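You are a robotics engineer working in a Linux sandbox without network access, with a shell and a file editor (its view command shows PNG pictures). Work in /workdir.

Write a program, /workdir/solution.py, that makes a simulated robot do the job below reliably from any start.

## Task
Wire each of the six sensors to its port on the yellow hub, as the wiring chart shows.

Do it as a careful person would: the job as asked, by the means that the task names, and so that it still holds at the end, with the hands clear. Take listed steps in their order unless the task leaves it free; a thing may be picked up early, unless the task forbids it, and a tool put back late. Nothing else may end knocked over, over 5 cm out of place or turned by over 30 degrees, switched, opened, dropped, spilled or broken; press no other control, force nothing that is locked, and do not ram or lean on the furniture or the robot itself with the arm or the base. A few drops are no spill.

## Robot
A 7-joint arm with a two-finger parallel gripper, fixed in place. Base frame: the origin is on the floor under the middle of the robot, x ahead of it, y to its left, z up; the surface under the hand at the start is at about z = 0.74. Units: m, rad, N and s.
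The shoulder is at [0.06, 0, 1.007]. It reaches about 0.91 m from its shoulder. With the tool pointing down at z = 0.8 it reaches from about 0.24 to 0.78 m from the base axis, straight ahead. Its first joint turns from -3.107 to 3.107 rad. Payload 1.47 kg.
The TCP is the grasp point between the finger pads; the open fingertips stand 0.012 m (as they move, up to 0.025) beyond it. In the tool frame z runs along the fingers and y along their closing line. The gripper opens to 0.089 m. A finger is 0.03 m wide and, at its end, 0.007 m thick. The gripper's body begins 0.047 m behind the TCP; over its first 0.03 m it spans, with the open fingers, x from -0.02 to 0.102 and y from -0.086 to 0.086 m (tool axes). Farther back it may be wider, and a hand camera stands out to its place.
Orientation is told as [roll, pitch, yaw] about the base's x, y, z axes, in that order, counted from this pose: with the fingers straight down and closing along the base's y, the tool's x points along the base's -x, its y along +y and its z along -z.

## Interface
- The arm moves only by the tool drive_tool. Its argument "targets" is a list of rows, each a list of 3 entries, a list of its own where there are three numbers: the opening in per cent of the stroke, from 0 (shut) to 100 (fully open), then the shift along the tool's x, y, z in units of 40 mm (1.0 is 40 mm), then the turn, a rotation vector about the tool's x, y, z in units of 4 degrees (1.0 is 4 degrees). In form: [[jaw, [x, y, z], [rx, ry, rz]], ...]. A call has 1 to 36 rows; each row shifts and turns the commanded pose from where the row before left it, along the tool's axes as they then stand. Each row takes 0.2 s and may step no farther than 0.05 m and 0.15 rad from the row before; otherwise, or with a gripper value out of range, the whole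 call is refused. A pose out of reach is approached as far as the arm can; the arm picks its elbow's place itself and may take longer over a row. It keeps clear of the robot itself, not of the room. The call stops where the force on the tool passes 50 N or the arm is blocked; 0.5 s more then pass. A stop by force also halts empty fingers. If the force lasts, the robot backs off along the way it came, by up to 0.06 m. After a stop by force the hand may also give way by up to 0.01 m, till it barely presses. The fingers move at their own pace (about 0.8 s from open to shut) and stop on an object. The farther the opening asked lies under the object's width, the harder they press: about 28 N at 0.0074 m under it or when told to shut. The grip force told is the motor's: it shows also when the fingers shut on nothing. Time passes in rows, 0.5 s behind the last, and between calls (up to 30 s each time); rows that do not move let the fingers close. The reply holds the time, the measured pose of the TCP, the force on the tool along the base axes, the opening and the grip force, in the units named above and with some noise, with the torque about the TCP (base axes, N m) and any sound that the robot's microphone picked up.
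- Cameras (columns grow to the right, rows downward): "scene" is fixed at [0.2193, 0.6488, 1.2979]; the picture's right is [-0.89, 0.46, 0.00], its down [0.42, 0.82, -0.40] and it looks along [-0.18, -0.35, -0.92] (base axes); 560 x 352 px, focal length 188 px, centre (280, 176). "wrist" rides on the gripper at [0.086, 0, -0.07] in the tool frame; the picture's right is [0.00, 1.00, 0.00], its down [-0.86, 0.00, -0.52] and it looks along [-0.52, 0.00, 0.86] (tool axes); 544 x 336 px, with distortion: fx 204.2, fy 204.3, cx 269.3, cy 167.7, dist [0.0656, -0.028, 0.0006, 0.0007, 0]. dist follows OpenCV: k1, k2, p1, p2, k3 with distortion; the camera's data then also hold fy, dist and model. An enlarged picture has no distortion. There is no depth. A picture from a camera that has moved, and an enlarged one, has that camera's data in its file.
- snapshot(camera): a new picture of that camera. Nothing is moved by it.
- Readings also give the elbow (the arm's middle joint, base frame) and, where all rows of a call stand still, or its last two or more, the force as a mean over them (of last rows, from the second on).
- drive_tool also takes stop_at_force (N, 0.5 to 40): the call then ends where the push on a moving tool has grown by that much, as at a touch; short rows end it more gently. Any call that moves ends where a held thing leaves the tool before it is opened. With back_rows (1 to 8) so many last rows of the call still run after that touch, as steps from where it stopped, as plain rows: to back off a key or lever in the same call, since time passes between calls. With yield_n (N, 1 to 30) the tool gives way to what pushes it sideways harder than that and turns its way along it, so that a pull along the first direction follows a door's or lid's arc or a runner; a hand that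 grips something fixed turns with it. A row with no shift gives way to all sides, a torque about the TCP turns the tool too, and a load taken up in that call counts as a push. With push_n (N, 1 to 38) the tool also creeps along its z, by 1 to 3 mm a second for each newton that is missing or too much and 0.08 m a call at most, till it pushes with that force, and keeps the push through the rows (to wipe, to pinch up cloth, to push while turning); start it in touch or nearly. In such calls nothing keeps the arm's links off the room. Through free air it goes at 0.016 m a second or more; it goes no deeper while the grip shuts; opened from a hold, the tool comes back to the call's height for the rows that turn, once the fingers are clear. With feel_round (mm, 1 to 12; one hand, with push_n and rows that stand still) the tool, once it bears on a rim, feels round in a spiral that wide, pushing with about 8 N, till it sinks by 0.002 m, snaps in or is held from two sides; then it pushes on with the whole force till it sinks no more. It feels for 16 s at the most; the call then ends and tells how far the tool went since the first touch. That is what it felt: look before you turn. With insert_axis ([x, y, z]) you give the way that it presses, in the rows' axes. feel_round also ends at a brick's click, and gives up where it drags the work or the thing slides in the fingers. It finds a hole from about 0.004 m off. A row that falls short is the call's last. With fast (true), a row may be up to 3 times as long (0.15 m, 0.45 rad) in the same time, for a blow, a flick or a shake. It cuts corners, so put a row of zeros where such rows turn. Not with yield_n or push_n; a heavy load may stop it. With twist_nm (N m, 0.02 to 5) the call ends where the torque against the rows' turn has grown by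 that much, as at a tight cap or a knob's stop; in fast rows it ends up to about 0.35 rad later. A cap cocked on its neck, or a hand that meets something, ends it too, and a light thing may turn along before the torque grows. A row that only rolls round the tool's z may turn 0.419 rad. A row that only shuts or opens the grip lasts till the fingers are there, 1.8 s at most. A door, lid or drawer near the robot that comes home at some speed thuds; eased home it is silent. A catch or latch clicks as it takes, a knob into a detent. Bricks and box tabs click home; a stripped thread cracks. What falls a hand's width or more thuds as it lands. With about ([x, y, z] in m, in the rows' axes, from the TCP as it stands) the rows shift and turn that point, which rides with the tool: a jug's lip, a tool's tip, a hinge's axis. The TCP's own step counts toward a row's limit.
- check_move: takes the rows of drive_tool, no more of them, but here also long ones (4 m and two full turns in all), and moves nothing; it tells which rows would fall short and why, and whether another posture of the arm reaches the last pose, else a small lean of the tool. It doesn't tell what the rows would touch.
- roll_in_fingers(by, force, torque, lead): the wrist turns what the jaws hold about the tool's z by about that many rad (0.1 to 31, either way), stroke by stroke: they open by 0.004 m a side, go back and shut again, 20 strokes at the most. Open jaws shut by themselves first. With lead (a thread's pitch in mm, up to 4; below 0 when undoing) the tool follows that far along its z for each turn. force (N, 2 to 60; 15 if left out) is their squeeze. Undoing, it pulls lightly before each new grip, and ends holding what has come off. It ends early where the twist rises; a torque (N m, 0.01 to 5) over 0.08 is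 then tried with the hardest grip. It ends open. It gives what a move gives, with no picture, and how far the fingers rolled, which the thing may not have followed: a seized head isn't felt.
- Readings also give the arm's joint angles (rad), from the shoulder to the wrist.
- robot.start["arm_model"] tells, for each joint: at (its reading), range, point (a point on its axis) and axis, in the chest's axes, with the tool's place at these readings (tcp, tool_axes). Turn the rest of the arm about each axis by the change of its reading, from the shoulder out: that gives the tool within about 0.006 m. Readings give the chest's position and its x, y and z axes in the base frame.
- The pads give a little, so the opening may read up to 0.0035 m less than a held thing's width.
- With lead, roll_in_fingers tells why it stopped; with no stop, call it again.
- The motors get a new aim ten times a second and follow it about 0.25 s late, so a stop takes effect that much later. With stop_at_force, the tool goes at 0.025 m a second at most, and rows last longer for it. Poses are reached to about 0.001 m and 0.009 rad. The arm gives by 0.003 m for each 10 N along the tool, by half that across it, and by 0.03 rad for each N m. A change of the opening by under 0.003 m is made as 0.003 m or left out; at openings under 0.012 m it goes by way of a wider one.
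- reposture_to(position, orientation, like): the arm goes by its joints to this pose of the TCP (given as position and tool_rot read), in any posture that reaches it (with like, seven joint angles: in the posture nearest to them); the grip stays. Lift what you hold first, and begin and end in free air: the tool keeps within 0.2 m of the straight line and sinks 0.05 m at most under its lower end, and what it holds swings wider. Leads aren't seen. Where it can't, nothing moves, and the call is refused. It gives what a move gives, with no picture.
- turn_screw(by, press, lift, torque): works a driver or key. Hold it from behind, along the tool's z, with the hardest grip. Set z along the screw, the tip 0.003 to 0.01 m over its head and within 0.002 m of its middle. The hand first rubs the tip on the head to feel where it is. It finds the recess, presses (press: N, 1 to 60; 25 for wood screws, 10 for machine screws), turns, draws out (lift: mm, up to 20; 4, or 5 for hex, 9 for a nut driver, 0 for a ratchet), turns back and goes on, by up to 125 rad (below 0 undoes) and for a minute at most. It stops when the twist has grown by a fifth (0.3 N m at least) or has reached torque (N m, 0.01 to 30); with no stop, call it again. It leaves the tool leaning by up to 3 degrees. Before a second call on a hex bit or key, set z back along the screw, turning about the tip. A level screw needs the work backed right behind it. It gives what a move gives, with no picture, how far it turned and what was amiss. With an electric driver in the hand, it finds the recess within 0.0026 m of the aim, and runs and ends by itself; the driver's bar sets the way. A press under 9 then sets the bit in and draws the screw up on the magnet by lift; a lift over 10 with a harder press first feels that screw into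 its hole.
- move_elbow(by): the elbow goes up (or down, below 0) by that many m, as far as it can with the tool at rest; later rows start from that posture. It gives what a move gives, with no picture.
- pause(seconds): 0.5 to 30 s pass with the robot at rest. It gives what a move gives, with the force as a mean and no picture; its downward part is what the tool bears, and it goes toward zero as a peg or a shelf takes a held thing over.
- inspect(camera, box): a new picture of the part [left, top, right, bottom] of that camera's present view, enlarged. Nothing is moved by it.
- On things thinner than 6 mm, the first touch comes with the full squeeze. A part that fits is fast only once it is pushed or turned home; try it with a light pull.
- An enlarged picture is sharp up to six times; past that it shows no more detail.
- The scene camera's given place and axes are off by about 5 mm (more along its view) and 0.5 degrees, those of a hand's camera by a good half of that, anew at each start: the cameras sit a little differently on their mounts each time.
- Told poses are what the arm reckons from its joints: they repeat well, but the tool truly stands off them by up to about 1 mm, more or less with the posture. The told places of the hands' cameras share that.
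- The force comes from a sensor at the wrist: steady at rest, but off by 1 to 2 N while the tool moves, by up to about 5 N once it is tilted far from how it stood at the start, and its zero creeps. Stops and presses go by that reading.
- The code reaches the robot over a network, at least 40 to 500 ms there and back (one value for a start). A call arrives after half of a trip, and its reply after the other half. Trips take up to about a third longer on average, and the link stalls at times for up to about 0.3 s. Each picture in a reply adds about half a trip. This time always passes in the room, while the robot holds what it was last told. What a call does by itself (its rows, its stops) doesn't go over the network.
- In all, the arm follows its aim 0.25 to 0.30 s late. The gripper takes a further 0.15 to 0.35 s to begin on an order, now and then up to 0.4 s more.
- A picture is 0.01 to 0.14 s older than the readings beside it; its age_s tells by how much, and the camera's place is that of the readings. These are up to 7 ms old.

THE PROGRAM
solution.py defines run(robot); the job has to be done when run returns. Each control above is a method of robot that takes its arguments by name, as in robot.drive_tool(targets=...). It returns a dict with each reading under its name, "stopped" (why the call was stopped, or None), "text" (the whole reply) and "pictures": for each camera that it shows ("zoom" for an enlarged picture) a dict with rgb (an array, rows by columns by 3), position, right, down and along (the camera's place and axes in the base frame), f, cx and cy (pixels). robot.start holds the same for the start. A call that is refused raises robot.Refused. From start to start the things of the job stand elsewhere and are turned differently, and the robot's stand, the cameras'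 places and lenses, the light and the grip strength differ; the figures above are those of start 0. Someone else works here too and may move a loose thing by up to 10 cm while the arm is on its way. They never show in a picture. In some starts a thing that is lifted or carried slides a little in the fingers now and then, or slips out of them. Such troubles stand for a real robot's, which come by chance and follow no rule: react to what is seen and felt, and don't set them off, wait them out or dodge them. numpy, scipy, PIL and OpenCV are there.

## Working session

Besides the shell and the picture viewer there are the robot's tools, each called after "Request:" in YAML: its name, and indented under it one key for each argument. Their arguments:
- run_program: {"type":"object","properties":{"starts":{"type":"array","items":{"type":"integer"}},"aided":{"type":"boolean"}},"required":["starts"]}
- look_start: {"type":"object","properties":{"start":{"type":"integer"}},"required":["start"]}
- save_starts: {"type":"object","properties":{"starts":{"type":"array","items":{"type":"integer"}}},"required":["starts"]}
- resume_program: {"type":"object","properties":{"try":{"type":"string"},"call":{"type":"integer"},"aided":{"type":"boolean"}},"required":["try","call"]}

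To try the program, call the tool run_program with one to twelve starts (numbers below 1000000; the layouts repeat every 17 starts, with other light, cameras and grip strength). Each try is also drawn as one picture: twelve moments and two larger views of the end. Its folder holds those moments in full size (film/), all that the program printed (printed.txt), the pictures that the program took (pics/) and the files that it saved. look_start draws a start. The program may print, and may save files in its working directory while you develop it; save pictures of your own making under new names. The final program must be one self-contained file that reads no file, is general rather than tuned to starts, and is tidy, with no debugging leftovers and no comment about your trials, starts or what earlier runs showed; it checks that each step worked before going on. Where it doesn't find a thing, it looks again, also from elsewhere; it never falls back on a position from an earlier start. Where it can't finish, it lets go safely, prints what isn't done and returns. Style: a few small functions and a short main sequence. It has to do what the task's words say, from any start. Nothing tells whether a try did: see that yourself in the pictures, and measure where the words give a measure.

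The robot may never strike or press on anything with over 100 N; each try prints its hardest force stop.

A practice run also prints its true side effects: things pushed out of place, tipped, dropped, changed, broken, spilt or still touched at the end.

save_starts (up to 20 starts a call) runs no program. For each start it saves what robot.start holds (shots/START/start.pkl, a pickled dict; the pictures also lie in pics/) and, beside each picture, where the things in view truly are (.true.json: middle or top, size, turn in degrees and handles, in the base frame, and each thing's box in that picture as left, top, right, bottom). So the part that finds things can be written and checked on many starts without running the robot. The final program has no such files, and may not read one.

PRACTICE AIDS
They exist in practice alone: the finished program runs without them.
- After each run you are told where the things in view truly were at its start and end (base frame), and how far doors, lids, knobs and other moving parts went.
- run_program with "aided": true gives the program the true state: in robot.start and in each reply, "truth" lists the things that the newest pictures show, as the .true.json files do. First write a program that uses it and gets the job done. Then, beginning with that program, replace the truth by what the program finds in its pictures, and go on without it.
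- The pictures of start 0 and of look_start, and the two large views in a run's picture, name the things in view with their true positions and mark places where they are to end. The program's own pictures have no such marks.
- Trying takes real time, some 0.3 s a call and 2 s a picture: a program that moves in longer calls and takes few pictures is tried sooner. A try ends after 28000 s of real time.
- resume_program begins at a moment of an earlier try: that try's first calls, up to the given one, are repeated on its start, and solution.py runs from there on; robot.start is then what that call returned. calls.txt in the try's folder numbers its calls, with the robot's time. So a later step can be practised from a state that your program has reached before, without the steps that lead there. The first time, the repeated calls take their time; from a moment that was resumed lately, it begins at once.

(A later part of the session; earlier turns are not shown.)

```bash
cd /workdir; for s in 24 26 27 28; do echo == $s; grep -A1 -E "^ home" runs/030_start$s/log.txt | grep -v "^--" | paste - - | cut -c1-170 | tail -16; done; cat dev/steps.py dev/t41.py
```

```text
== 24
 home 2163 6	  cap False -0.3:0 5.6:0 11.0:-0(-0,0|-0.1,0.1) 13.7:3(-0,0|0.7,1.3) 13.8:10 13.9:15 13.9:23 14.0:29 13.6:9
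 home 2176 7	  cap False -0.3:0 5.2:0 10.0:0(-0,-0|-0.0,-0.3) 13.6:3(-1,-0|0.3,-0.4) 13.5:11 13.6:17 13.6:24 13.8:31 13.9:7
 home 2189 8	  cap False -0.7:0 5.7:-0 10.4:-0(-0,0|-0.1,0.0) 12.4:4(-0,0|1.7,1.0) 13.7:9 14.0:15 14.0:21 14.1:28 14.2:34 13.2:12
 home 2203 0	  cap False -0.2:0 5.3:0 10.6:0(0,-0|-0.2,-0.5) 13.6:3(0,0|0.8,0.5) 13.8:11 13.8:18 14.0:26 14.0:32 13.7:7
 home 2216 1	  cap False -0.5:0 5.0:-0 10.5:0(0,-0|-0.2,-0.3) 12.9:3(1,0|1.2,0.5) 13.8:9 13.9:15 13.9:22 14.0:28 14.0:35 13.0:12
 home 2230 2	  cap False 0.1:0 5.0:0 10.9:0(0,0|0.0,-0.2) 13.2:4(-0,0|0.6,0.4) 13.4:10 13.5:19 14.0:25 14.0:33 13.8:7
 home 2243 3	  cap False -0.2:0 5.0:1 9.3:0(0,0|-0.6,0.4) 13.9:2(-0,0|0.5,-0.2) 14.1:10 13.7:18 14.0:25 14.0:32 13.8:7
 home 2256 4	  cap False -0.3:0 5.3:0 10.4:0(-0,-0|0.0,-0.1) 13.2:4(0,-0|1.7,0.3) 14.0:10 14.1:16 14.1:23 14.2:30 13.6:10
 home 2269 5	  cap False -0.8:0 4.6:-0 10.1:0(-0,0|0.1,0.1) 12.8:3(-1,0|1.0,-0.1) 14.0:8 14.0:16 14.1:23 14.1:31 13.5:7
 home 2282 9	  cap False 0.1:0 4.7:0 10.2:-0(0,0|0.4,0.3) 14.1:2(0,-0|0.7,0.2) 14.1:9 13.8:18 13.8:25 13.9:32 13.8:7
 home 2295 10	  cap False -0.5:0 4.9:0 10.7:0(0,-0|-0.3,0.0) 13.7:3(-0,-0|0.6,-0.2) 13.7:9 13.7:17 14.1:24 14.2:30 14.0:8
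 home 2308 11	  cap False -0.3:0 4.9:0 10.3:0(0,0|-0.3,0.5) 13.8:2(-0,0|0.6,-0.2) 14.0:10 14.0:17 13.8:24 13.8:30 13.9:8
 home 2441 0	  cap False -0.5:0 5.3:0 10.3:-0(0,0|-0.5,0.2) 11.6:5(-1,-0|1.0,0.0) 13.5:10 13.7:19 13.8:27 13.7:34 13.8:5
 home 2686 1	  cap False 0.2:0 5.2:-0 9.7:0(-0,0|0.9,-0.1) 12.0:5(-1,0|0.6,-0.2) 13.5:10 13.5:18 13.5:25 13.5:32 13.9:7
 home 2959 3	  cap False -0.2:0 5.5:-0 10.2:-0(0,-0|-0.3,0.5) 13.4:2(-1,0|0.5,-0.1) 14.0:8 14.0:17 14.0:24 14.1:31 13.8:7
 home 3024 3	  cap False -0.2:0 4.4:0 9.4:0(0,0|-0.2,0.8) 13.8:3(-0,1|0.5,-0.5) 13.9:10 14.0:18 14.0:25 14.2:33 13.5:8
== 26
 home 68 3	   call 76  ['heard: snap'] [-3.   0.4 13.3] open 0.0000
 home 1460 6	  cap False -0.2:0 4.7:0 10.2:0(0,0|-0.4,0.3) 13.2:3(-1,-1|0.1,-0.6) 13.1:11 13.0:17 13.1:24 13.2:30 13.0:8
 home 1473 7	  cap False 0.0:0 4.8:-0 10.1:0(-0,-0|-0.4,-0.4) 13.1:3(-1,-0|0.5,-0.4) 13.1:11 12.9:18 12.9:25 13.0:32 13.2:6
 home 1486 8	  cap False -0.0:0 5.6:0 10.2:0(0,-0|0.2,0.5) 12.9:5(-2,0|0.1,0.4) 12.8:11 12.8:20 12.9:27 13.1:35 13.2:7
 home 1499 0	  cap False -0.9:0 5.8:0 10.3:-0(0,0|-0.2,0.0) 12.2:5(-1,1|0.8,0.6) 13.1:10 13.1:20 13.0:27 13.1:35 12.9:7
 home 1512 1	  cap False 0.4:0 4.8:0 9.9:0(0,-0|-0.2,-0.3) 12.6:4(-0,-0|1.2,-0.1) 13.2:10 13.2:18 13.3:26 13.4:34 12.8:7
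 home 1525 2	  cap False -0.4:0 4.6:-0 10.0:-0(-1,-0|-0.2,0.0) 13.2:3(-0,-0|1.6,0.4) 13.5:11 13.5:19 13.6:26 13.6:33 12.8:8
 home 1538 3	  cap False -0.5:0 5.7:0 10.9:-0(-0,0|0.5,0.4) 12.5:4(0,-1|1.4,-0.6) 13.1:11 13.2:18 13.3:27 13.3:33 12.6:8
 home 1551 4	  cap False -0.5:0 5.3:-0 10.6:0(-0,0|0.0,0.4) 12.1:4(-1,-1|0.7,-0.8) 12.9:12 13.0:19 13.0:27 13.1:35 13.1:7
 home 1564 5	  cap False -0.2:0 5.0:0 10.1:0(0,0|-0.6,-0.2) 13.0:4(-0,0|0.9,0.2) 13.2:12 13.4:20 13.4:28 13.4:36 13.2:6
 home 1577 9	  cap False 0.3:0 4.9:0 9.7:0(-0,-0|-0.0,0.1) 13.4:5(-1,-0|0.2,0.1) 13.1:13 12.9:20 12.9:28 13.2:35 13.0:7
 home 1590 10	  cap False -0.9:0 4.9:0 10.4:0(-0,-0|0.8,0.2) 13.0:3(-0,0|0.4,-0.4) 13.1:12 13.3:19 13.3:27 13.4:35 13.1:6
 home 1603 11	  cap False -0.0:0 4.4:0 10.1:0(-0,0|-0.2,-0.1) 13.0:3(-1,0|0.8,-0.2) 13.1:11 13.2:19 13.2:26 13.6:33 13.1:7
== 27
 home 1153 8	   call 1161  ['heard: snap'] [-0.7  0.5  9.3] open 0.0000
 home 1629 9	   call 1638  ['heard: snap'] [ 0.9  1.2 23.6] open 0.0000
 home 1695 6	  cap False -0.0:0 4.9:-0 10.3:-0(-0,-0|-0.2,0.3) 13.3:4(-1,-0|0.3,0.3) 13.2:11 13.2:18 13.3:25 13.3:32 13.4:7
 home 1708 7	  cap False 0.1:0 5.1:-0 10.2:0(-0,0|-0.0,0.0) 12.8:3(-0,0|0.9,0.2) 13.2:10 13.3:18 13.3:24 13.2:32 13.0:8
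 home 1721 8	  cap False 0.5:0 4.6:-0 10.0:-0(0,-0|1.1,-0.2) 13.2:1(1,0|-0.4,-0.1) 13.2:12 13.1:20 13.1:28 13.2:35 13.2:7
 home 1734 0	  cap False -0.7:0 5.1:-0 10.2:-0(-0,-0|-0.4,0.5) 12.5:5(-1,0|0.7,0.7) 12.8:12 13.0:20 13.3:28 13.2:5
 home 1746 1	  cap False -0.1:0 4.5:-0 10.0:0(0,0|-0.1,-0.6) 13.1:3(-0,-0|0.7,0.7) 13.2:12 13.2:20 13.3:28 13.2:4
 home 1758 2	  cap False 0.9:0 4.0:-0 9.9:0(0,0|0.2,-0.2) 12.8:3(1,-0|0.4,-0.1) 13.0:11 13.4:19 13.4:27 13.4:35 13.2:6
 home 1771 3	  cap False -0.9:0 5.0:0 10.5:0(-0,-0|-0.3,0.0) 13.3:4(-1,-0|0.7,0.0) 13.5:12 13.5:20 13.5:28 13.3:35 13.2:7
 home 1784 4	  cap False 0.1:0 4.6:0 10.0:0(-0,0|0.2,-0.4) 12.5:4(-1,0|0.0,0.2) 13.1:12 13.2:20 13.2:27 13.3:35 13.1:5
 home 1797 5	  cap False -0.5:0 5.3:-0 9.6:-0(-0,-0|0.2,0.1) 12.6:3(-0,0|0.7,0.1) 13.3:10 13.4:19 13.4:27 13.6:34 13.2:6
 home 1810 9	  cap False -0.4:0 5.3:0 10.0:0(-0,-0|0.6,-0.5) 10.1:7(1,1|1.8,-0.3) 10.3:14 11.0:19 11.8:25 11.5:32 11.3:11
 home 1823 10	  cap False 0.1:0 5.0:0 10.0:0(-0,-0|-0.2,-0.6) 12.2:4(-0,-1|0.8,-0.1) 13.5:10 13.6:17 13.6:24 13.6:31 13.2:9
 home 1836 11	  cap False -0.3:0 5.2:0 10.5:0(-0,-0|0.2,0.3) 13.3:4(-1,1|0.9,-0.3) 13.4:10 13.4:17 13.5:24 13.6:32 13.4:6
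== 28
 home 965 8	   call 973  ['heard: snap'] [-0.1 -0.1 10.3] open 0.0000
 home 1283 6	  cap False -0.7:0 6.0:0 10.8:0(0,-0|-0.7,0.0) 13.3:4(-1,0|0.6,0.7) 13.3:12 13.4:20 13.5:28 13.6:37 12.8:6
 home 1296 7	  cap False -0.0:0 4.8:0 9.9:0(0,0|1.2,0.3) 13.1:4(-0,1|-0.5,0.3) 13.0:13 12.8:22 12.9:30 13.3:3
 home 1308 8	  cap False 0.1:0 4.3:0 9.8:-0(-0,0|-0.7,0.0) 13.0:2(1,1|0.5,0.1) 13.1:12 13.0:22 13.6:30 13.1:4
 home 1320 0	  cap False -0.3:0 6.0:-0 10.3:-0(0,-0|0.3,-0.6) 13.3:5(-1,-0|0.3,0.0) 13.2:14 12.9:26 13.1:35 13.1:1
 home 1332 1	  cap False -0.1:0 4.3:-0 9.6:-0(-0,0|0.2,0.4) 12.2:6(-1,1|1.3,0.4) 13.1:13 13.2:23 13.3:31 12.7:4
 home 1344 2	  cap False 0.4:0 5.1:0 9.3:0(0,-0|-0.0,-0.1) 12.6:4(-0,-1|0.9,-0.2) 13.4:14 13.4:22 13.1:34 13.1:1
 home 1356 3	  cap False 0.3:0 5.4:0 9.9:0(-0,-0|0.4,0.1) 12.6:6(-1,1|0.5,0.8) 13.1:14 13.2:24 13.3:34 13.1:1
 home 1368 4	  cap False -0.8:0 5.2:-0 10.7:-0(-0,0|-0.4,0.5) 13.1:4(-1,1|1.2,0.1) 13.1:13 13.2:23 13.3:32 13.0:4
 home 1380 5	  cap False 0.0:0 5.0:-0 10.2:-0(-0,0|0.0,0.4) 11.6:5(-0,1|1.7,0.5) 12.6:13 13.1:22 13.2:31 12.9:4
 home 1392 9	  cap False 0.4:0 4.8:0 9.1:0(0,-0|-0.4,-0.6) 13.0:4(-1,1|0.6,-0.1) 13.0:14 13.1:22 13.1:32 13.1:3
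 home 1404 10	  cap False 0.0:0 5.7:0 10.1:0(0,-0|-0.2,0.0) 12.8:6(-1,0|0.5,-0.5) 12.8:14 12.8:23 12.7:31 13.0:3
 home 1416 11	  cap False 0.0:0 5.0:0 10.3:-0(-0,0|0.3,0.3) 13.1:4(-1,1|0.2,-0.3) 13.2:12 13.0:20 13.0:28 13.0:35 12.8:7
import sys,re
for r in sys.argv[1:]:
    L=open('/workdir/runs/%s/log.txt'%r).read().split('== call')[1:];print('####',r)
    for b in L:
        l=b.split('\n');h=l[0].split()
        st=re.search(r' step (\w+) \((.*?)\) (\S+)',b);tk=re.search(r' take (\w+) (.*?) cost (\S+) at (\[.*?\])',b);sb=re.search(r'SETBACK (\d+) (.*?) at (\[.*?\]) F (\[.*?\]) open (\S+)',b)
        ph=[w for w in ('down','land','roll','push','press','ran') if re.search(r'\n +%s '%w,b)]
        s='%s s%d '%(h[0],len(eval(re.search(r'seated (\[.*?\])',b).group(1))))
        if st: s+='%s(%s) %s '%(st.group(1),st.group(2).replace(' ',''),st.group(3))
        if tk: s+='%s %s %s '%(tk.group(1),tk.group(2).replace('plug ','').replace('roll ','r'),tk.group(4).replace(' ',''))
        if 'UNSEATED' in b: s+=re.search('UNSEATED.*',b).group(0)
        if sb: s+='XX %s %s after %s %s o%s'%(sb.group(1),sb.group(2).replace('the ',''),ph[-1] if ph else '-',sb.group(3).replace(' ',''),sb.group(5))
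        print(s)
exec(open('/workdir/dev/load.py').read());exec(open('/workdir/dev/util.py').read())
import re,glob
tiles=[]
for d in sorted(glob.glob('runs/027_*')+glob.glob('runs/030_*')):
    run=d[5:];L=open(d+'/log.txt').read().split('== call')[1:]
    for b,nxt in zip(L,L[1:]+['']):
        st=re.search(r' step plug_in \((\d+), (\d+)\)',b);tk=re.search(r' take (\w+) plug',b)
        if not st or not tk: continue
        s,p=int(st.group(1)),int(st.group(2));seated=eval(re.search(r'seated (\[.*?\])',b).group(1))
        if p not in seated: continue
        n=int(b.split()[0]);D=pickle.load(open('%s/st%04d.pkl'%(d,n),'rb'));plugs=[Pose(*q) for q in D['plugs']]
        ls=[Lead(c,[plugs[i] for i in I],cord,cl) for c,I,cord,cl in D['leads']]
        a=next(q for q in plugs if norm(q.p-D['seated'][p][0])<1e-9);lead=next(l for l in ls if a in l.plugs);lead.begin_at(a)
        if len(lead.plugs)<2: continue
        sh=Pose(*D['frame']).local([0.06,0,1]);out=lambda q:bearing(q-sh)
        pl=lead.plugs[1];need=unwinding(lead,a.p-SOCKETS[s],-EX)
        can=wrap(np.pi-out(SOCKETS[s])-np.pi)+out(SOCKETS[s])-wrap(bearing(pl.R[:,0])-out(pl.p)-np.pi)-out(pl.p)
        sb=re.search(r'SETBACK \d+ (.*?) at',b);res='XX '+sb.group(1) if sb else 'ok'
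        if not sb:
            m=int(nxt.split()[0]) if nxt and s in eval(re.search(r'seated (\[.*?\])',nxt).group(1)) else int(sorted(glob.glob(d+'/st*.pkl'))[-1][-8:-4])
            E=pickle.load(open('%s/st%04d.pkl'%(d,m),'rb'));P2=[Pose(*q) for q in E['plugs']]
            l2=[Lead(c,[P2[i] for i in I],cord,cl) for c,I,cord,cl in E['leads'] if c==lead.colour]
            if l2:
                c=l2[0].cord;res+=' zmax %.0f xmin %.0f xmax %.0f'%(c[:,2].max()*1e3,c[:,0].min()*1e3,c[:,0].max()*1e3)
                y=(SOCKETS[s,1]+SOCKETS[p,1])/2;im=sketch(l2,l2[0].plugs);u=int(480-y*1000);im=im[230:470,max(0,u-170):max(0,u-170)+340]
                im=cv2.resize(im,(204,144),interpolation=cv2.INTER_AREA);cv2.putText(im,'%s %d %s'%(run[-2:],n,'WRONG' if abs(need-can)>3 else ''),(2,12),0,.4,(0,255,255));tiles.append((abs(need-can)>3,s in(8,9,0,5),im))
        if abs(need-can)>3: print(run[4:],n,s,'need %.1f can %.1f'%(need,can),res)
        else: print('right',res[:2],file=open('/tmp/r.txt','a'))
T=[t[2] for t in sorted(tiles,key=lambda t:t[:2])];T+=[T[0]*0]*(-len(T)%8)
cv2.imwrite('v/m.png',np.vstack([np.hstack(T[i:i+8]) for i in range(0,len(T),8)]))
```

```bash
cd /workdir; for s in 23 24 25 26 27 28; do python3 dev/steps.py 030_start$s; done | cut -c1-190
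```

```text
#### 030_start23
42 s0 plug_in(3,7) -1.6 yellow w8 r1.59 [35,345,28] XX 47 fingers met something after - [36,348,38] o22.3
107 s0 plug_in(3,7) -1.3 yellow w8 r1.66 [-42,366,24] 
164 s1 plug_in(7,3) 0.7 yellow w8 r1.57 [-162,134,30] 
248 s2 plug_in(2,10) -0.8 green w8 r1.67 [124,-136,26] 
305 s3 bring_over(10,2) 4.1 green cord 30 [-74,-74,152] 
347 s3 plug_in(10,2) 0.6 green w8 r-1.75 [-113,70,25] 
430 s4 plug_in(1,6) 1.8 white w8 r1.72 [118,337,26] 
484 s5 plug_in(6,1) 0.3 white w8 r1.64 [-133,186,26] 
563 s6 lay_out() 3.8 black cord 50 [25,187,85] XX 567 cord is not where it was after - [25,187,144] o16.1
617 s6 plug_in(4,11) 3.7 purple w8 r1.29 [26,-317,31] XX 622 fingers met something after - [28,-318,36] o22.1
679 s6 plug_in(4,11) 3.2 purple w8 r1.73 [27,-320,28] XX 684 fingers met something after - [27,-320,35] o22.1
740 s6 lay_plug() 3.4 purple w14 r1.62 [58,-323,26] 
806 s6 plug_in(4,11) 2.7 purple w8 r1.78 [141,252,34] XX 812 fingers did not close on thing after - [142,252,35] o0.0
864 s6 lay_plug() 3.6 purple w14 r1.79 [123,270,24] 
933 s6 plug_in(4,11) 3.6 purple w8 r1.65 [145,253,32] 
983 s7 straighten(11,4) 3.5 purple w8 r1.43 [-114,-284,28] 
1020 s7 plug_in(11,4) 1.3 purple w8 r1.64 [-150,-299,25] XX 1032 cord caught after roll [43,-28,79] o7.9
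1095 s7 straighten(11,4) 1.8 purple w14 r1.62 [-132,-315,26] 
1135 s7 plug_in(11,4) 2.6 purple w8 r1.51 [-156,-303,31] 
1218 s8 lay_plug() 7.1 red w8 r1.69 [133,-360,27] 
1287 s8 pull_aside() 2.2 yellow cord 22 [-61,48,73] 
1349 s8 plug_in(0,8) 5.3 red w8 r1.60 [121,102,31] 
1405 s9 bring_over(8,0) 3.4 red cord 40 [-72,111,67] XX 1412 cord caught after down [-85,119,90] o4.8
1470 s9 lay_out() 6.2 black cord 18 [37,88,78] 
1536 s9 bring_over(8,0) 3.3 red cord 38 [-55,107,89] XX 1545 cord caught after land [-128,208,60] o3.1
1603 s9 bring_over(8,0) 3.2 red cord 52 [-109,201,64] XX 1609 fingers did not close on thing after - [-109,201,64] o0.0
1668 s9 bring_over(8,0) 4.2 red cord 52 [-109,203,62] XX 1674 fingers did not close on thing after - [-109,202,61] o0.0
1731 s9 bring_over(8,0) 4.8 red cord 28 [-112,175,68] XX 1740 cord caught after land [-93,175,63] o3.1
1800 s9 bring_over(8,0) 4.4 red cord 44 [-59,196,171] XX 1804 cord is not where it was after - [-60,196,230] o15.6
1859 s9 bring_over(8,0) 5.8 red cord 44 [-61,200,177] XX 1863 cord is not where it was after - [-62,201,236] o15.6
1923 s9 lay_plug() 6.8 black w14 r-1.14 [144,172,23] 
1989 s9 lay_plug() 7.0 black w14 r-1.76 [123,-183,26] 
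2056 s9 plug_in(5,9) 6.2 black w8 r-0.34 [122,260,31] 
2111 s10 bring_over(9,5) 3.3 black cord 42 [-59,-217,84] 
2144 s10 straighten(9,5) 1.6 black w14 r1.83 [-181,-243,27] 
2184 s10 plug_in(9,5) 1.5 black w8 r1.25 [-131,-328,37] XX 2199 plug has turned in fingers after push [-28,-152,114] o7.9
2256 s10 bring_over(9,5) 5.5 black cord 40 [-123,-199,111] 
2293 s10 straighten(9,5) 3.7 black w8 r1.38 [-141,-243,24] XX 2300 fingers did not close on thing after - [-141,-245,30] o13.7
2361 s10 bring_over(9,5) 5.6 black cord 54 [-150,-236,52] 
2400 s10 straighten(9,5) 4.5 black w8 r1.45 [-174,-255,27] 
2439 s10 plug_in(9,5) 0.9 black w8 r1.17 [-156,-305,29] XX 2453 plug did not turn after roll [29,-156,109] o2.9
2523 s10 straighten(9,5) 2.3 black w14 r-2.05 [-168,-314,26] 
2563 s10 plug_in(9,5) 1.3 black w8 r-1.64 [-143,-365,37] XX 2578 plug is not well in hand after push [-36,-133,116] o7.9
2641 s10 straighten(9,5) 2.5 black w14 r0.08 [-146,-310,25] XX 2652 cord caught after down [-133,-290,62] o13.9
2712 s10 straighten(8,0) 4.7 red w8 r1.53 [-38,183,86] XX 2718 fingers did not close on thing after - [-37,183,87] o0.0
2776 s10 bring_over(9,5) 5.6 black cord 44 [-72,-292,107] 
2815 s10 plug_in(9,5) 2.3 black w8 r1.40 [-167,-233,28] 
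2895 s11 bring_over(8,0) 4.7 red cord 52 [-53,203,99] 
2930 s11 
#### 030_start24
40 s0 plug_in(3,7) 0.1 red w8 r1.70 [-1,-334,31] XX 45 fingers met something after - [2,-335,37] o22.5
100 s0 plug_in(3,7) 1.4 green w8 r1.62 [171,-32,25] 
156 s1 plug_in(7,3) 0.6 green w8 r-1.63 [-112,91,32] 
237 s2 plug_in(2,10) 1.6 white w8 r1.70 [41,360,25] 
297 s3 straighten(10,2) 1.8 white w14 r1.65 [-115,-160,27] 
342 s3 bring_over(10,2) 2.5 white cord 56 [-130,-176,25] 
387 s3 plug_in(10,2) 0.5 white w8 r-1.50 [-201,-192,32] 
468 s4 plug_in(1,6) 2.1 red w8 r1.68 [0,-335,31] 
523 s5 straighten(6,1) 2.0 red w8 r1.54 [-115,269,34] XX 529 fingers did not close on thing after - [-114,269,36] o0.0
586 s5 straighten(6,1) 3.1 red w14 r1.62 [-146,251,26] 
625 s5 plug_in(6,1) 1.5 red w8 r1.83 [-178,304,32] XX 639 cord caught after roll [43,266,68] o8.0
700 s5 straighten(6,1) 2.0 red w14 r1.66 [-199,290,25] 
740 s5 plug_in(6,1) 1.1 red w8 r1.52 [-147,317,30] 
823 s6 plug_in(4,11) 1.9 purple w8 r1.45 [64,-379,25] 
876 s7 bring_over(11,4) 2.5 purple cord 52 [-113,-207,41] 
911 s7 straighten(11,4) 2.5 purple w8 r1.70 [-149,-223,27] 
953 s7 plug_in(11,4) 0.7 purple w8 r1.50 [-154,-311,26] 
1034 s8 plug_in(0,8) 7.1 yellow w8 r-0.06 [75,52,51] 
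1082 s9 plug_in(8,0) 0.4 yellow w8 r-1.69 [-203,281,24] 
1158 s10 plug_in(5,9) 9.8 black w8 r1.37 [-34,124,75] XX 1167 cord caught after down [-42,154,241] o8.0
1221 s10 lay_out() 8.8 black cord 44 [39,126,58] 
1285 s10 lay_out() 7.9 black cord 12 [127,230,45] 
1345 s10 lay_plug() 7.2 black w8 r1.70 [123,291,27] 
1409 s10 lay_plug() 7.0 black w14 r1.70 [121,279,24] 
1475 s10 lay_out() 8.2 black cord 12 [169,207,36] 
1536 s10 lay_out() 8.4 black cord 52 [155,256,45] 
1596 s10 lay_out() 8.7 black cord 12 [81,115,54] UNSEATED {0}XX 1604 cord caught after down [91,195,269] o3.2
1658 s9 plug_in(5,9) 6.3 black w8 r1.68 [118,248,39] 
1711 s10 straighten(9,5) 1.5 black w14 r-1.71 [-129,-261,25] 
1750 s10 plug_in(9,5) 0.8 black w8 r1.63 [-176,-317,24] 
1830 s11 bring_over(0,8) 3.4 yellow cord 32 [107,71,87] 
1873 s11 plug_in(0,8) inf XX 1873 nothing is seen that can be taken after - [-46,-110,190] o88.8
1927 s11 None() inf XX 1927 nothing is seen that can be taken after - [-140,2,211] o88.8
1982 s11 None() inf XX 1982 nothing is seen that can be taken after - [133,-369,191] o88.8
2036 s11 straighten(0,8) 1.8 yellow w14 r1.62 [23,108,74] 
2080 s11 plug_in(0,8) 0.7 yellow w8 r1.68 [-180,-112,33] 
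2373 s0 plug_in(0,8) 21.1 yellow w14 r-0.00 [0,155,85] XX 2382 cord caught after down [-15,108,440] o13.7
2441 s0 plug_in(0,8) 21.2 
2507 s1 bring_over(8,0) 2.8 yellow cord 50 [0,183,73] 
2542 s1 plug_in(8,0) 1.0 yellow w8 r1.47 [-160,290,29] 
2619 s2 plug_in(1,6) 17.7 red w14 r-0.00 [-1,273,85] XX 2628 cord caught after down [-14,102,413] o13.7
2686 s2 plug_in(1,6) 17.9 
2751 s3 bring_over(6,1) 2.5 red cord 52 [-69,293,84] 
2784 s3 straighten(6,1) 2.4 red w14 r-2.22 [-179,258,30] 
2820 s3 plug_in(6,1) 1.6 red w8 r1.47 [-142,317,37] 
2896 s4 plug_in(3,7) 2.1 green w14 r0.00 [1,215,85] XX 2905 cord caught after down [-13,34,418] o14.1
2959 s4 plug_in(3,7) 6.0 XX 2972 plug did not click in after - [-3,-17,169] o0.0
3024 s4 plug_in(3,7) 11.5 XX 3037 plug did not click in after - [-2,-17,172] o0.0
3091 s4 
#### 030_start25
43 s0 plug_in(3,7) 2.8 yellow w8 r1.59 [54,367,31] 
101 s1 plug_in(7,3) 0.7 yellow w8 r1.53 [-178,221,29] 
184 s2 lay_plug() 3.2 white w14 r2.07 [162,202,31] 
249 s2 plug_in(2,10) 3.5 white w8 r1.50 [137,243,39] XX 259 thing slipped out after down [100,-66,470] o0.0
311 s2 plug_in(2,10) 3.4 black w8 r1.61 [167,70,27] 
374 s3 straighten(10,2) 2.6 black w8 r1.55 [-112,-150,27] 
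418 s3 plug_in(10,2) 0.4 black w8 r1.53 [-188,-197,27] XX 432 plug did not turn after roll [27,-190,107] o0.0
487 s3 bring_over(10,2) 3.0 black cord 46 [18,-193,106] XX 491 cord is not where it was after - [17,-193,167] o16.1
546 s3 bring_over(10,2) 3.3 black cord 42 [15,-172,133] XX 552 fingers did not close on thing after - [16,-172,133] o0.0
607 s3 bring_over(10,2) 4.2 black cord 30 [14,-116,134] 
649 s3 straighten(10,2) 2.8 black w14 r1.56 [19,-117,70] 
689 s3 plug_in(10,2) 0.7 black w8 r1.53 [-150,-226,28] 
771 s4 plug_in(1,6) 3.4 red w14 r0.00 [76,-125,52] 
824 s5 straighten(6,1) 4.2 red w8 r1.60 [-136,297,35] 
867 s5 bring_over(6,1) 2.6 red cord 52 [-159,-140,37] 
902 s5 plug_in(6,1) 0.3 red w8 r1.47 [-214,213,28] 
986 s6 plug_in(4,11) 0.1 purple w8 r1.40 [-183,134,31] XX 1006 plug is not well in hand after push [-29,-64,106] o8.0
1062 s6 lay_plug() 3.8 purple w14 r1.65 [117,61,27] 
1128 s6 plug_in(4,11) 3.7 green w8 r1.56 [132,-163,26] 
1180 s7 bring_over(11,4) 2.8 green cord 46 [-64,-176,76] 
1213 s7 plug_in(11,4) 0.4 green w8 r-1.66 [-203,-185,27] 
1292 s8 lay_plug() 7.5 white w14 r0.39 [117,-38,27] 
1360 s8 lay_plug() 7.4 white w14 r-1.79 [143,96,30] 
1427 s8 plug_in(0,8) 7.1 white w8 r-1.58 [172,-26,34] XX 1448 plug is not well in hand after push [-22,95,115] o7.7
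1504 s8 lay_plug() 6.6 white w14 r1.83 [133,-52,25] 
1570 s8 lay_plug() 7.1 purple w14 r1.57 [162,148,27] 
1640 s8 lay_out() 7.7 white cord 12 [125,-80,39] 
1706 s8 plug_in(0,8) 6.4 white w8 r-1.04 [137,73,36] XX 1728 plug has turned in fingers after push [-25,94,115] o8.0
1784 s8 plug_in(0,8) 7.4 white w8 r-1.55 [137,13,33] 
1837 s9 straighten(8,0) 2.1 white w8 r-1.37 [-127,337,33] XX 1846 fingers did not close on thing after - [-128,337,30] o11.9
1906 s9 straighten(8,0) 2.9 white w14 r-0.83 [-129,294,26] 
1941 s9 straighten(8,0) 2.0 white w14 r-1.23 [-140,351,27] 
1976 s9 plug_in(8,0) 1.1 white w8 r-1.66 [-163,338,26] 
2054 s10 lay_out() 7.6 purple cord 12 [177,239,49] 
2116 s10 lay_plug() 7.5 purple w14 r1.66 [202,-72,23] 
2180 s10 lay_plug() 8.0 purple w14 r-1.84 [122,261,29] 
2248 s10 pull_aside() 0.8 green cord 6 [0,-105,81] 
2308 s10 pull_aside() 1.7 green cord 52 [4,-137,79] 
2367 s10 pull_aside() 2.4 green cord 4 [-1,-95,88] 
2425 s10 pull_aside() 2.9 green cord 18 [-4,-162,80] 
2489 s10 pull_aside() 3.4 green cord 54 [4,-132,85] 
2549 s10 lay_plug() 7.8 purple w14 r1.69 [148,-161,24] 
2613 s10 pull_aside() 4.1 green cord 4 [-1,-95,87] 
2670 s10 pull_aside() 4.7 green cord 24 [-10,-184,94] 
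2732 s10 lay_plug() 8.0 purple w14 r-1.78 [120,218,25] 
2796 s10 pull_aside() 4.9 green cord 18 [-1,-163,86] 
2854 s10 pull_aside() 5.3 green cord 54 [4,-129,83] 
2917 s10 pull_aside() 6.0 green cord 4 [-1,-95,84] 
2980 s10 
#### 030_start26
43 s0 plug_in(3,7) 1.1 black w14 r-0.00 [75,77,52] 
105 s1 straighten(7,3) 2.1 black w8 r1.68 [-132,160,27] 
148 s1 plug_in(7,3) 0.7 black w8 r1.33 [-137,237,30] 
234 s2 plug_in(2,10) 1.3 green w14 r-0.00 [43,-136,50] 
286 s3 plug_in(10,2) 0.8 green w8 r1.52 [-169,-152,37] 
365 s4 plug_in(1,6) 1.4 purple w14 r0.00 [75,-277,51] XX 380 plug has turned in fingers after push [7,53,95] o13.9
436 s4 plug_in(4,11) 1.9 red w8 r1.68 [147,-297,27] 
489 s5 straighten(11,4) 2.0 red w8 r1.40 [-125,-175,36] XX 495 fingers did not close on thing after - [-126,-173,37] o0.0
550 s5 straighten(11,4) 3.2 red w8 r1.44 [-124,-187,35] 
591 s5 straighten(11,4) 2.1 red w14 r1.54 [-117,-334,24] 
631 s5 bring_over(11,4) 2.8 red cord 48 [-57,-263,85] 
665 s5 plug_in(11,4) 1.2 red w8 r1.61 [-182,-228,33] XX 684 plug has turned in fingers after push [-10,-270,158] o7.9
746 s5 plug_in(11,4) 1.7 red w8 r-1.39 [-155,-246,30] 
827 s6 lay_plug() 3.1 purple w14 r1.61 [120,-15,29] 
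896 s6 plug_in(1,6) 1.4 purple w8 r1.01 [106,-47,40] 
944 s7 bring_over(6,1) 2.6 purple cord 52 [-35,104,75] 
977 s7 plug_in(6,1) 0.7 purple w8 r-1.60 [-194,261,24] 
1059 s8 plug_in(0,8) 5.1 white w8 r1.67 [181,119,25] 
1113 s9 straighten(8,0) 4.0 white w8 r1.80 [-112,226,28] 
1147 s9 plug_in(8,0) 0.4 white w8 r1.34 [-222,255,26] 
1230 s10 plug_in(5,9) 5.8 yellow w8 r1.65 [35,343,33] 
1289 s11 plug_in(9,5) 0.3 yellow w8 r1.52 [-172,-279,28] XX 1306 plug has turned in fingers after push [-25,-156,115] o7.9
1376 s11 plug_in(9,5) 0.6 yellow w8 r1.62 [-186,-234,26] 
#### 030_start27
42 s0 plug_in(3,7) 1.1 red w14 r-0.00 [80,-176,52] 
93 s1 plug_in(7,3) 0.6 red w8 r1.00 [-111,130,38] 
176 s2 plug_in(2,10) 1.5 purple w8 r1.59 [124,-346,27] 
232 s3 plug_in(10,2) 0.5 purple w8 r-1.74 [-100,-88,25] 
315 s4 lay_out() 2.9 green cord 48 [65,5,80] 
375 s4 lay_plug() 3.4 green w14 r-1.65 [147,-262,26] 
443 s4 plug_in(1,6) 2.8 green w8 r-1.84 [136,36,34] 
497 s5 plug_in(6,1) 0.9 green w8 r-0.78 [-160,165,34] 
576 s6 plug_in(4,11) 3.5 white w14 r0.00 [72,123,51] 
622 s7 plug_in(11,4) 1.8 white w8 r1.10 [-176,-287,40] XX 628 fingers did not close on thing after - [-172,-290,42] o0.0
687 s7 bring_over(11,4) 4.6 white cord 50 [-131,-229,44] 
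722 s7 straighten(11,4) 2.9 white w8 r0.62 [-212,-277,31] 
773 s7 plug_in(11,4) 1.2 white w8 r-0.67 [-144,218,50] 
862 s8 plug_in(0,8) 6.3 black w8 r-1.65 [-122,-193,26] 
923 s9 straighten(8,0) 1.8 black w8 r-0.93 [-196,273,30] 
964 s9 plug_in(8,0) 0.4 black w8 r-1.47 [-150,349,27] XX 977 plug did not turn after roll [36,158,110] o0.0
1045 s9 bring_over(8,0) 3.4 black cord 34 [-78,193,102] 
1081 s9 bring_over(8,0) 2.8 black cord 46 [-92,230,87] 
1114 s9 plug_in(8,0) 1.2 black w8 r1.32 [-179,271,36] 
1219 s10 plug_in(5,9) 4.2 yellow w8 r1.68 [-136,-231,25] XX 1230 fingers did not close on thing after - [-131,-224,81] o0.0
1293 s10 plug_in(5,9) 5.4 yellow w8 r1.69 [-137,-231,25] 
1352 s11 straighten(9,5) 4.0 yellow w8 r-1.27 [-105,-57,29] XX 1362 cord caught after down [-104,-61,70] o7.6
1422 s11 bring_over(9,5) 4.8 yellow cord 54 [-137,-100,39] 
1457 s11 straighten(9,5) 1.9 yellow w14 r2.28 [-185,-273,39] 
1491 s11 bring_over(9,5) 4.9 yellow cord 52 [-167,-248,36] 
1525 s11 plug_in(9,5) 0.8 yellow w8 r-1.58 [-191,-308,25] XX 1539 plug did not turn after roll [29,-149,108] o3.1
1598 s11 plug_in(9,5) 1.2 yellow w8 r-1.48 [-174,-305,34] 
#### 030_start28
41 s0 lay_out() 1.0 black cord 12 [31,145,77] 
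105 s0 plug_in(3,7) 1.5 purple w8 r1.69 [60,-351,25] 
166 s1 straighten(7,3) 1.5 purple w14 r1.66 [-185,162,25] 
209 s1 plug_in(7,3) 0.5 purple w8 r1.54 [-257,155,25] 
292 s2 plug_in(2,10) 1.4 red w8 r-0.36 [65,-170,48] 
345 s3 straighten(10,2) 1.6 red w14 r1.58 [-159,-190,25] 
389 s3 plug_in(10,2) 0.8 red w8 r1.51 [-148,-234,37] 
466 s4 plug_in(1,6) 1.7 green w8 r1.62 [171,-31,26] 
521 s5 straighten(6,1) 4.2 green w8 r1.75 [-108,220,27] XX 532 thing slipped out after down [-108,217,63] o0.0
588 s5 bring_over(6,1) 4.9 green cord 42 [-111,136,43] 
622 s5 straighten(6,1) 2.9 green w8 r1.73 [-191,236,27] 
661 s5 plug_in(6,1) 0.5 green w8 r1.63 [-177,269,27] 
747 s6 plug_in(4,11) 1.7 white w8 r-0.08 [53,218,56] 
795 s7 plug_in(11,4) 0.4 white w8 r-1.72 [-122,-154,24] 
882 s8 plug_in(0,8) 5.2 black w8 r-1.61 [126,-145,25] 
934 s9 plug_in(8,0) 1.0 black w8 r0.58 [-134,235,32] 
1027 s10 plug_in(5,9) 6.0 yellow w8 r1.59 [75,378,32] 
1085 s11 plug_in(9,5) 0.4 yellow w8 r1.51 [-122,-101,24] XX 1103 cord caught after push [-16,-155,105] o7.9
1164 s11 straighten(9,5) 1.8 yellow w8 r1.22 [-144,-130,30] 
1203 s11 plug_in(9,5) 0.6 yellow w8 r1.61 [-149,-340,29] 
```

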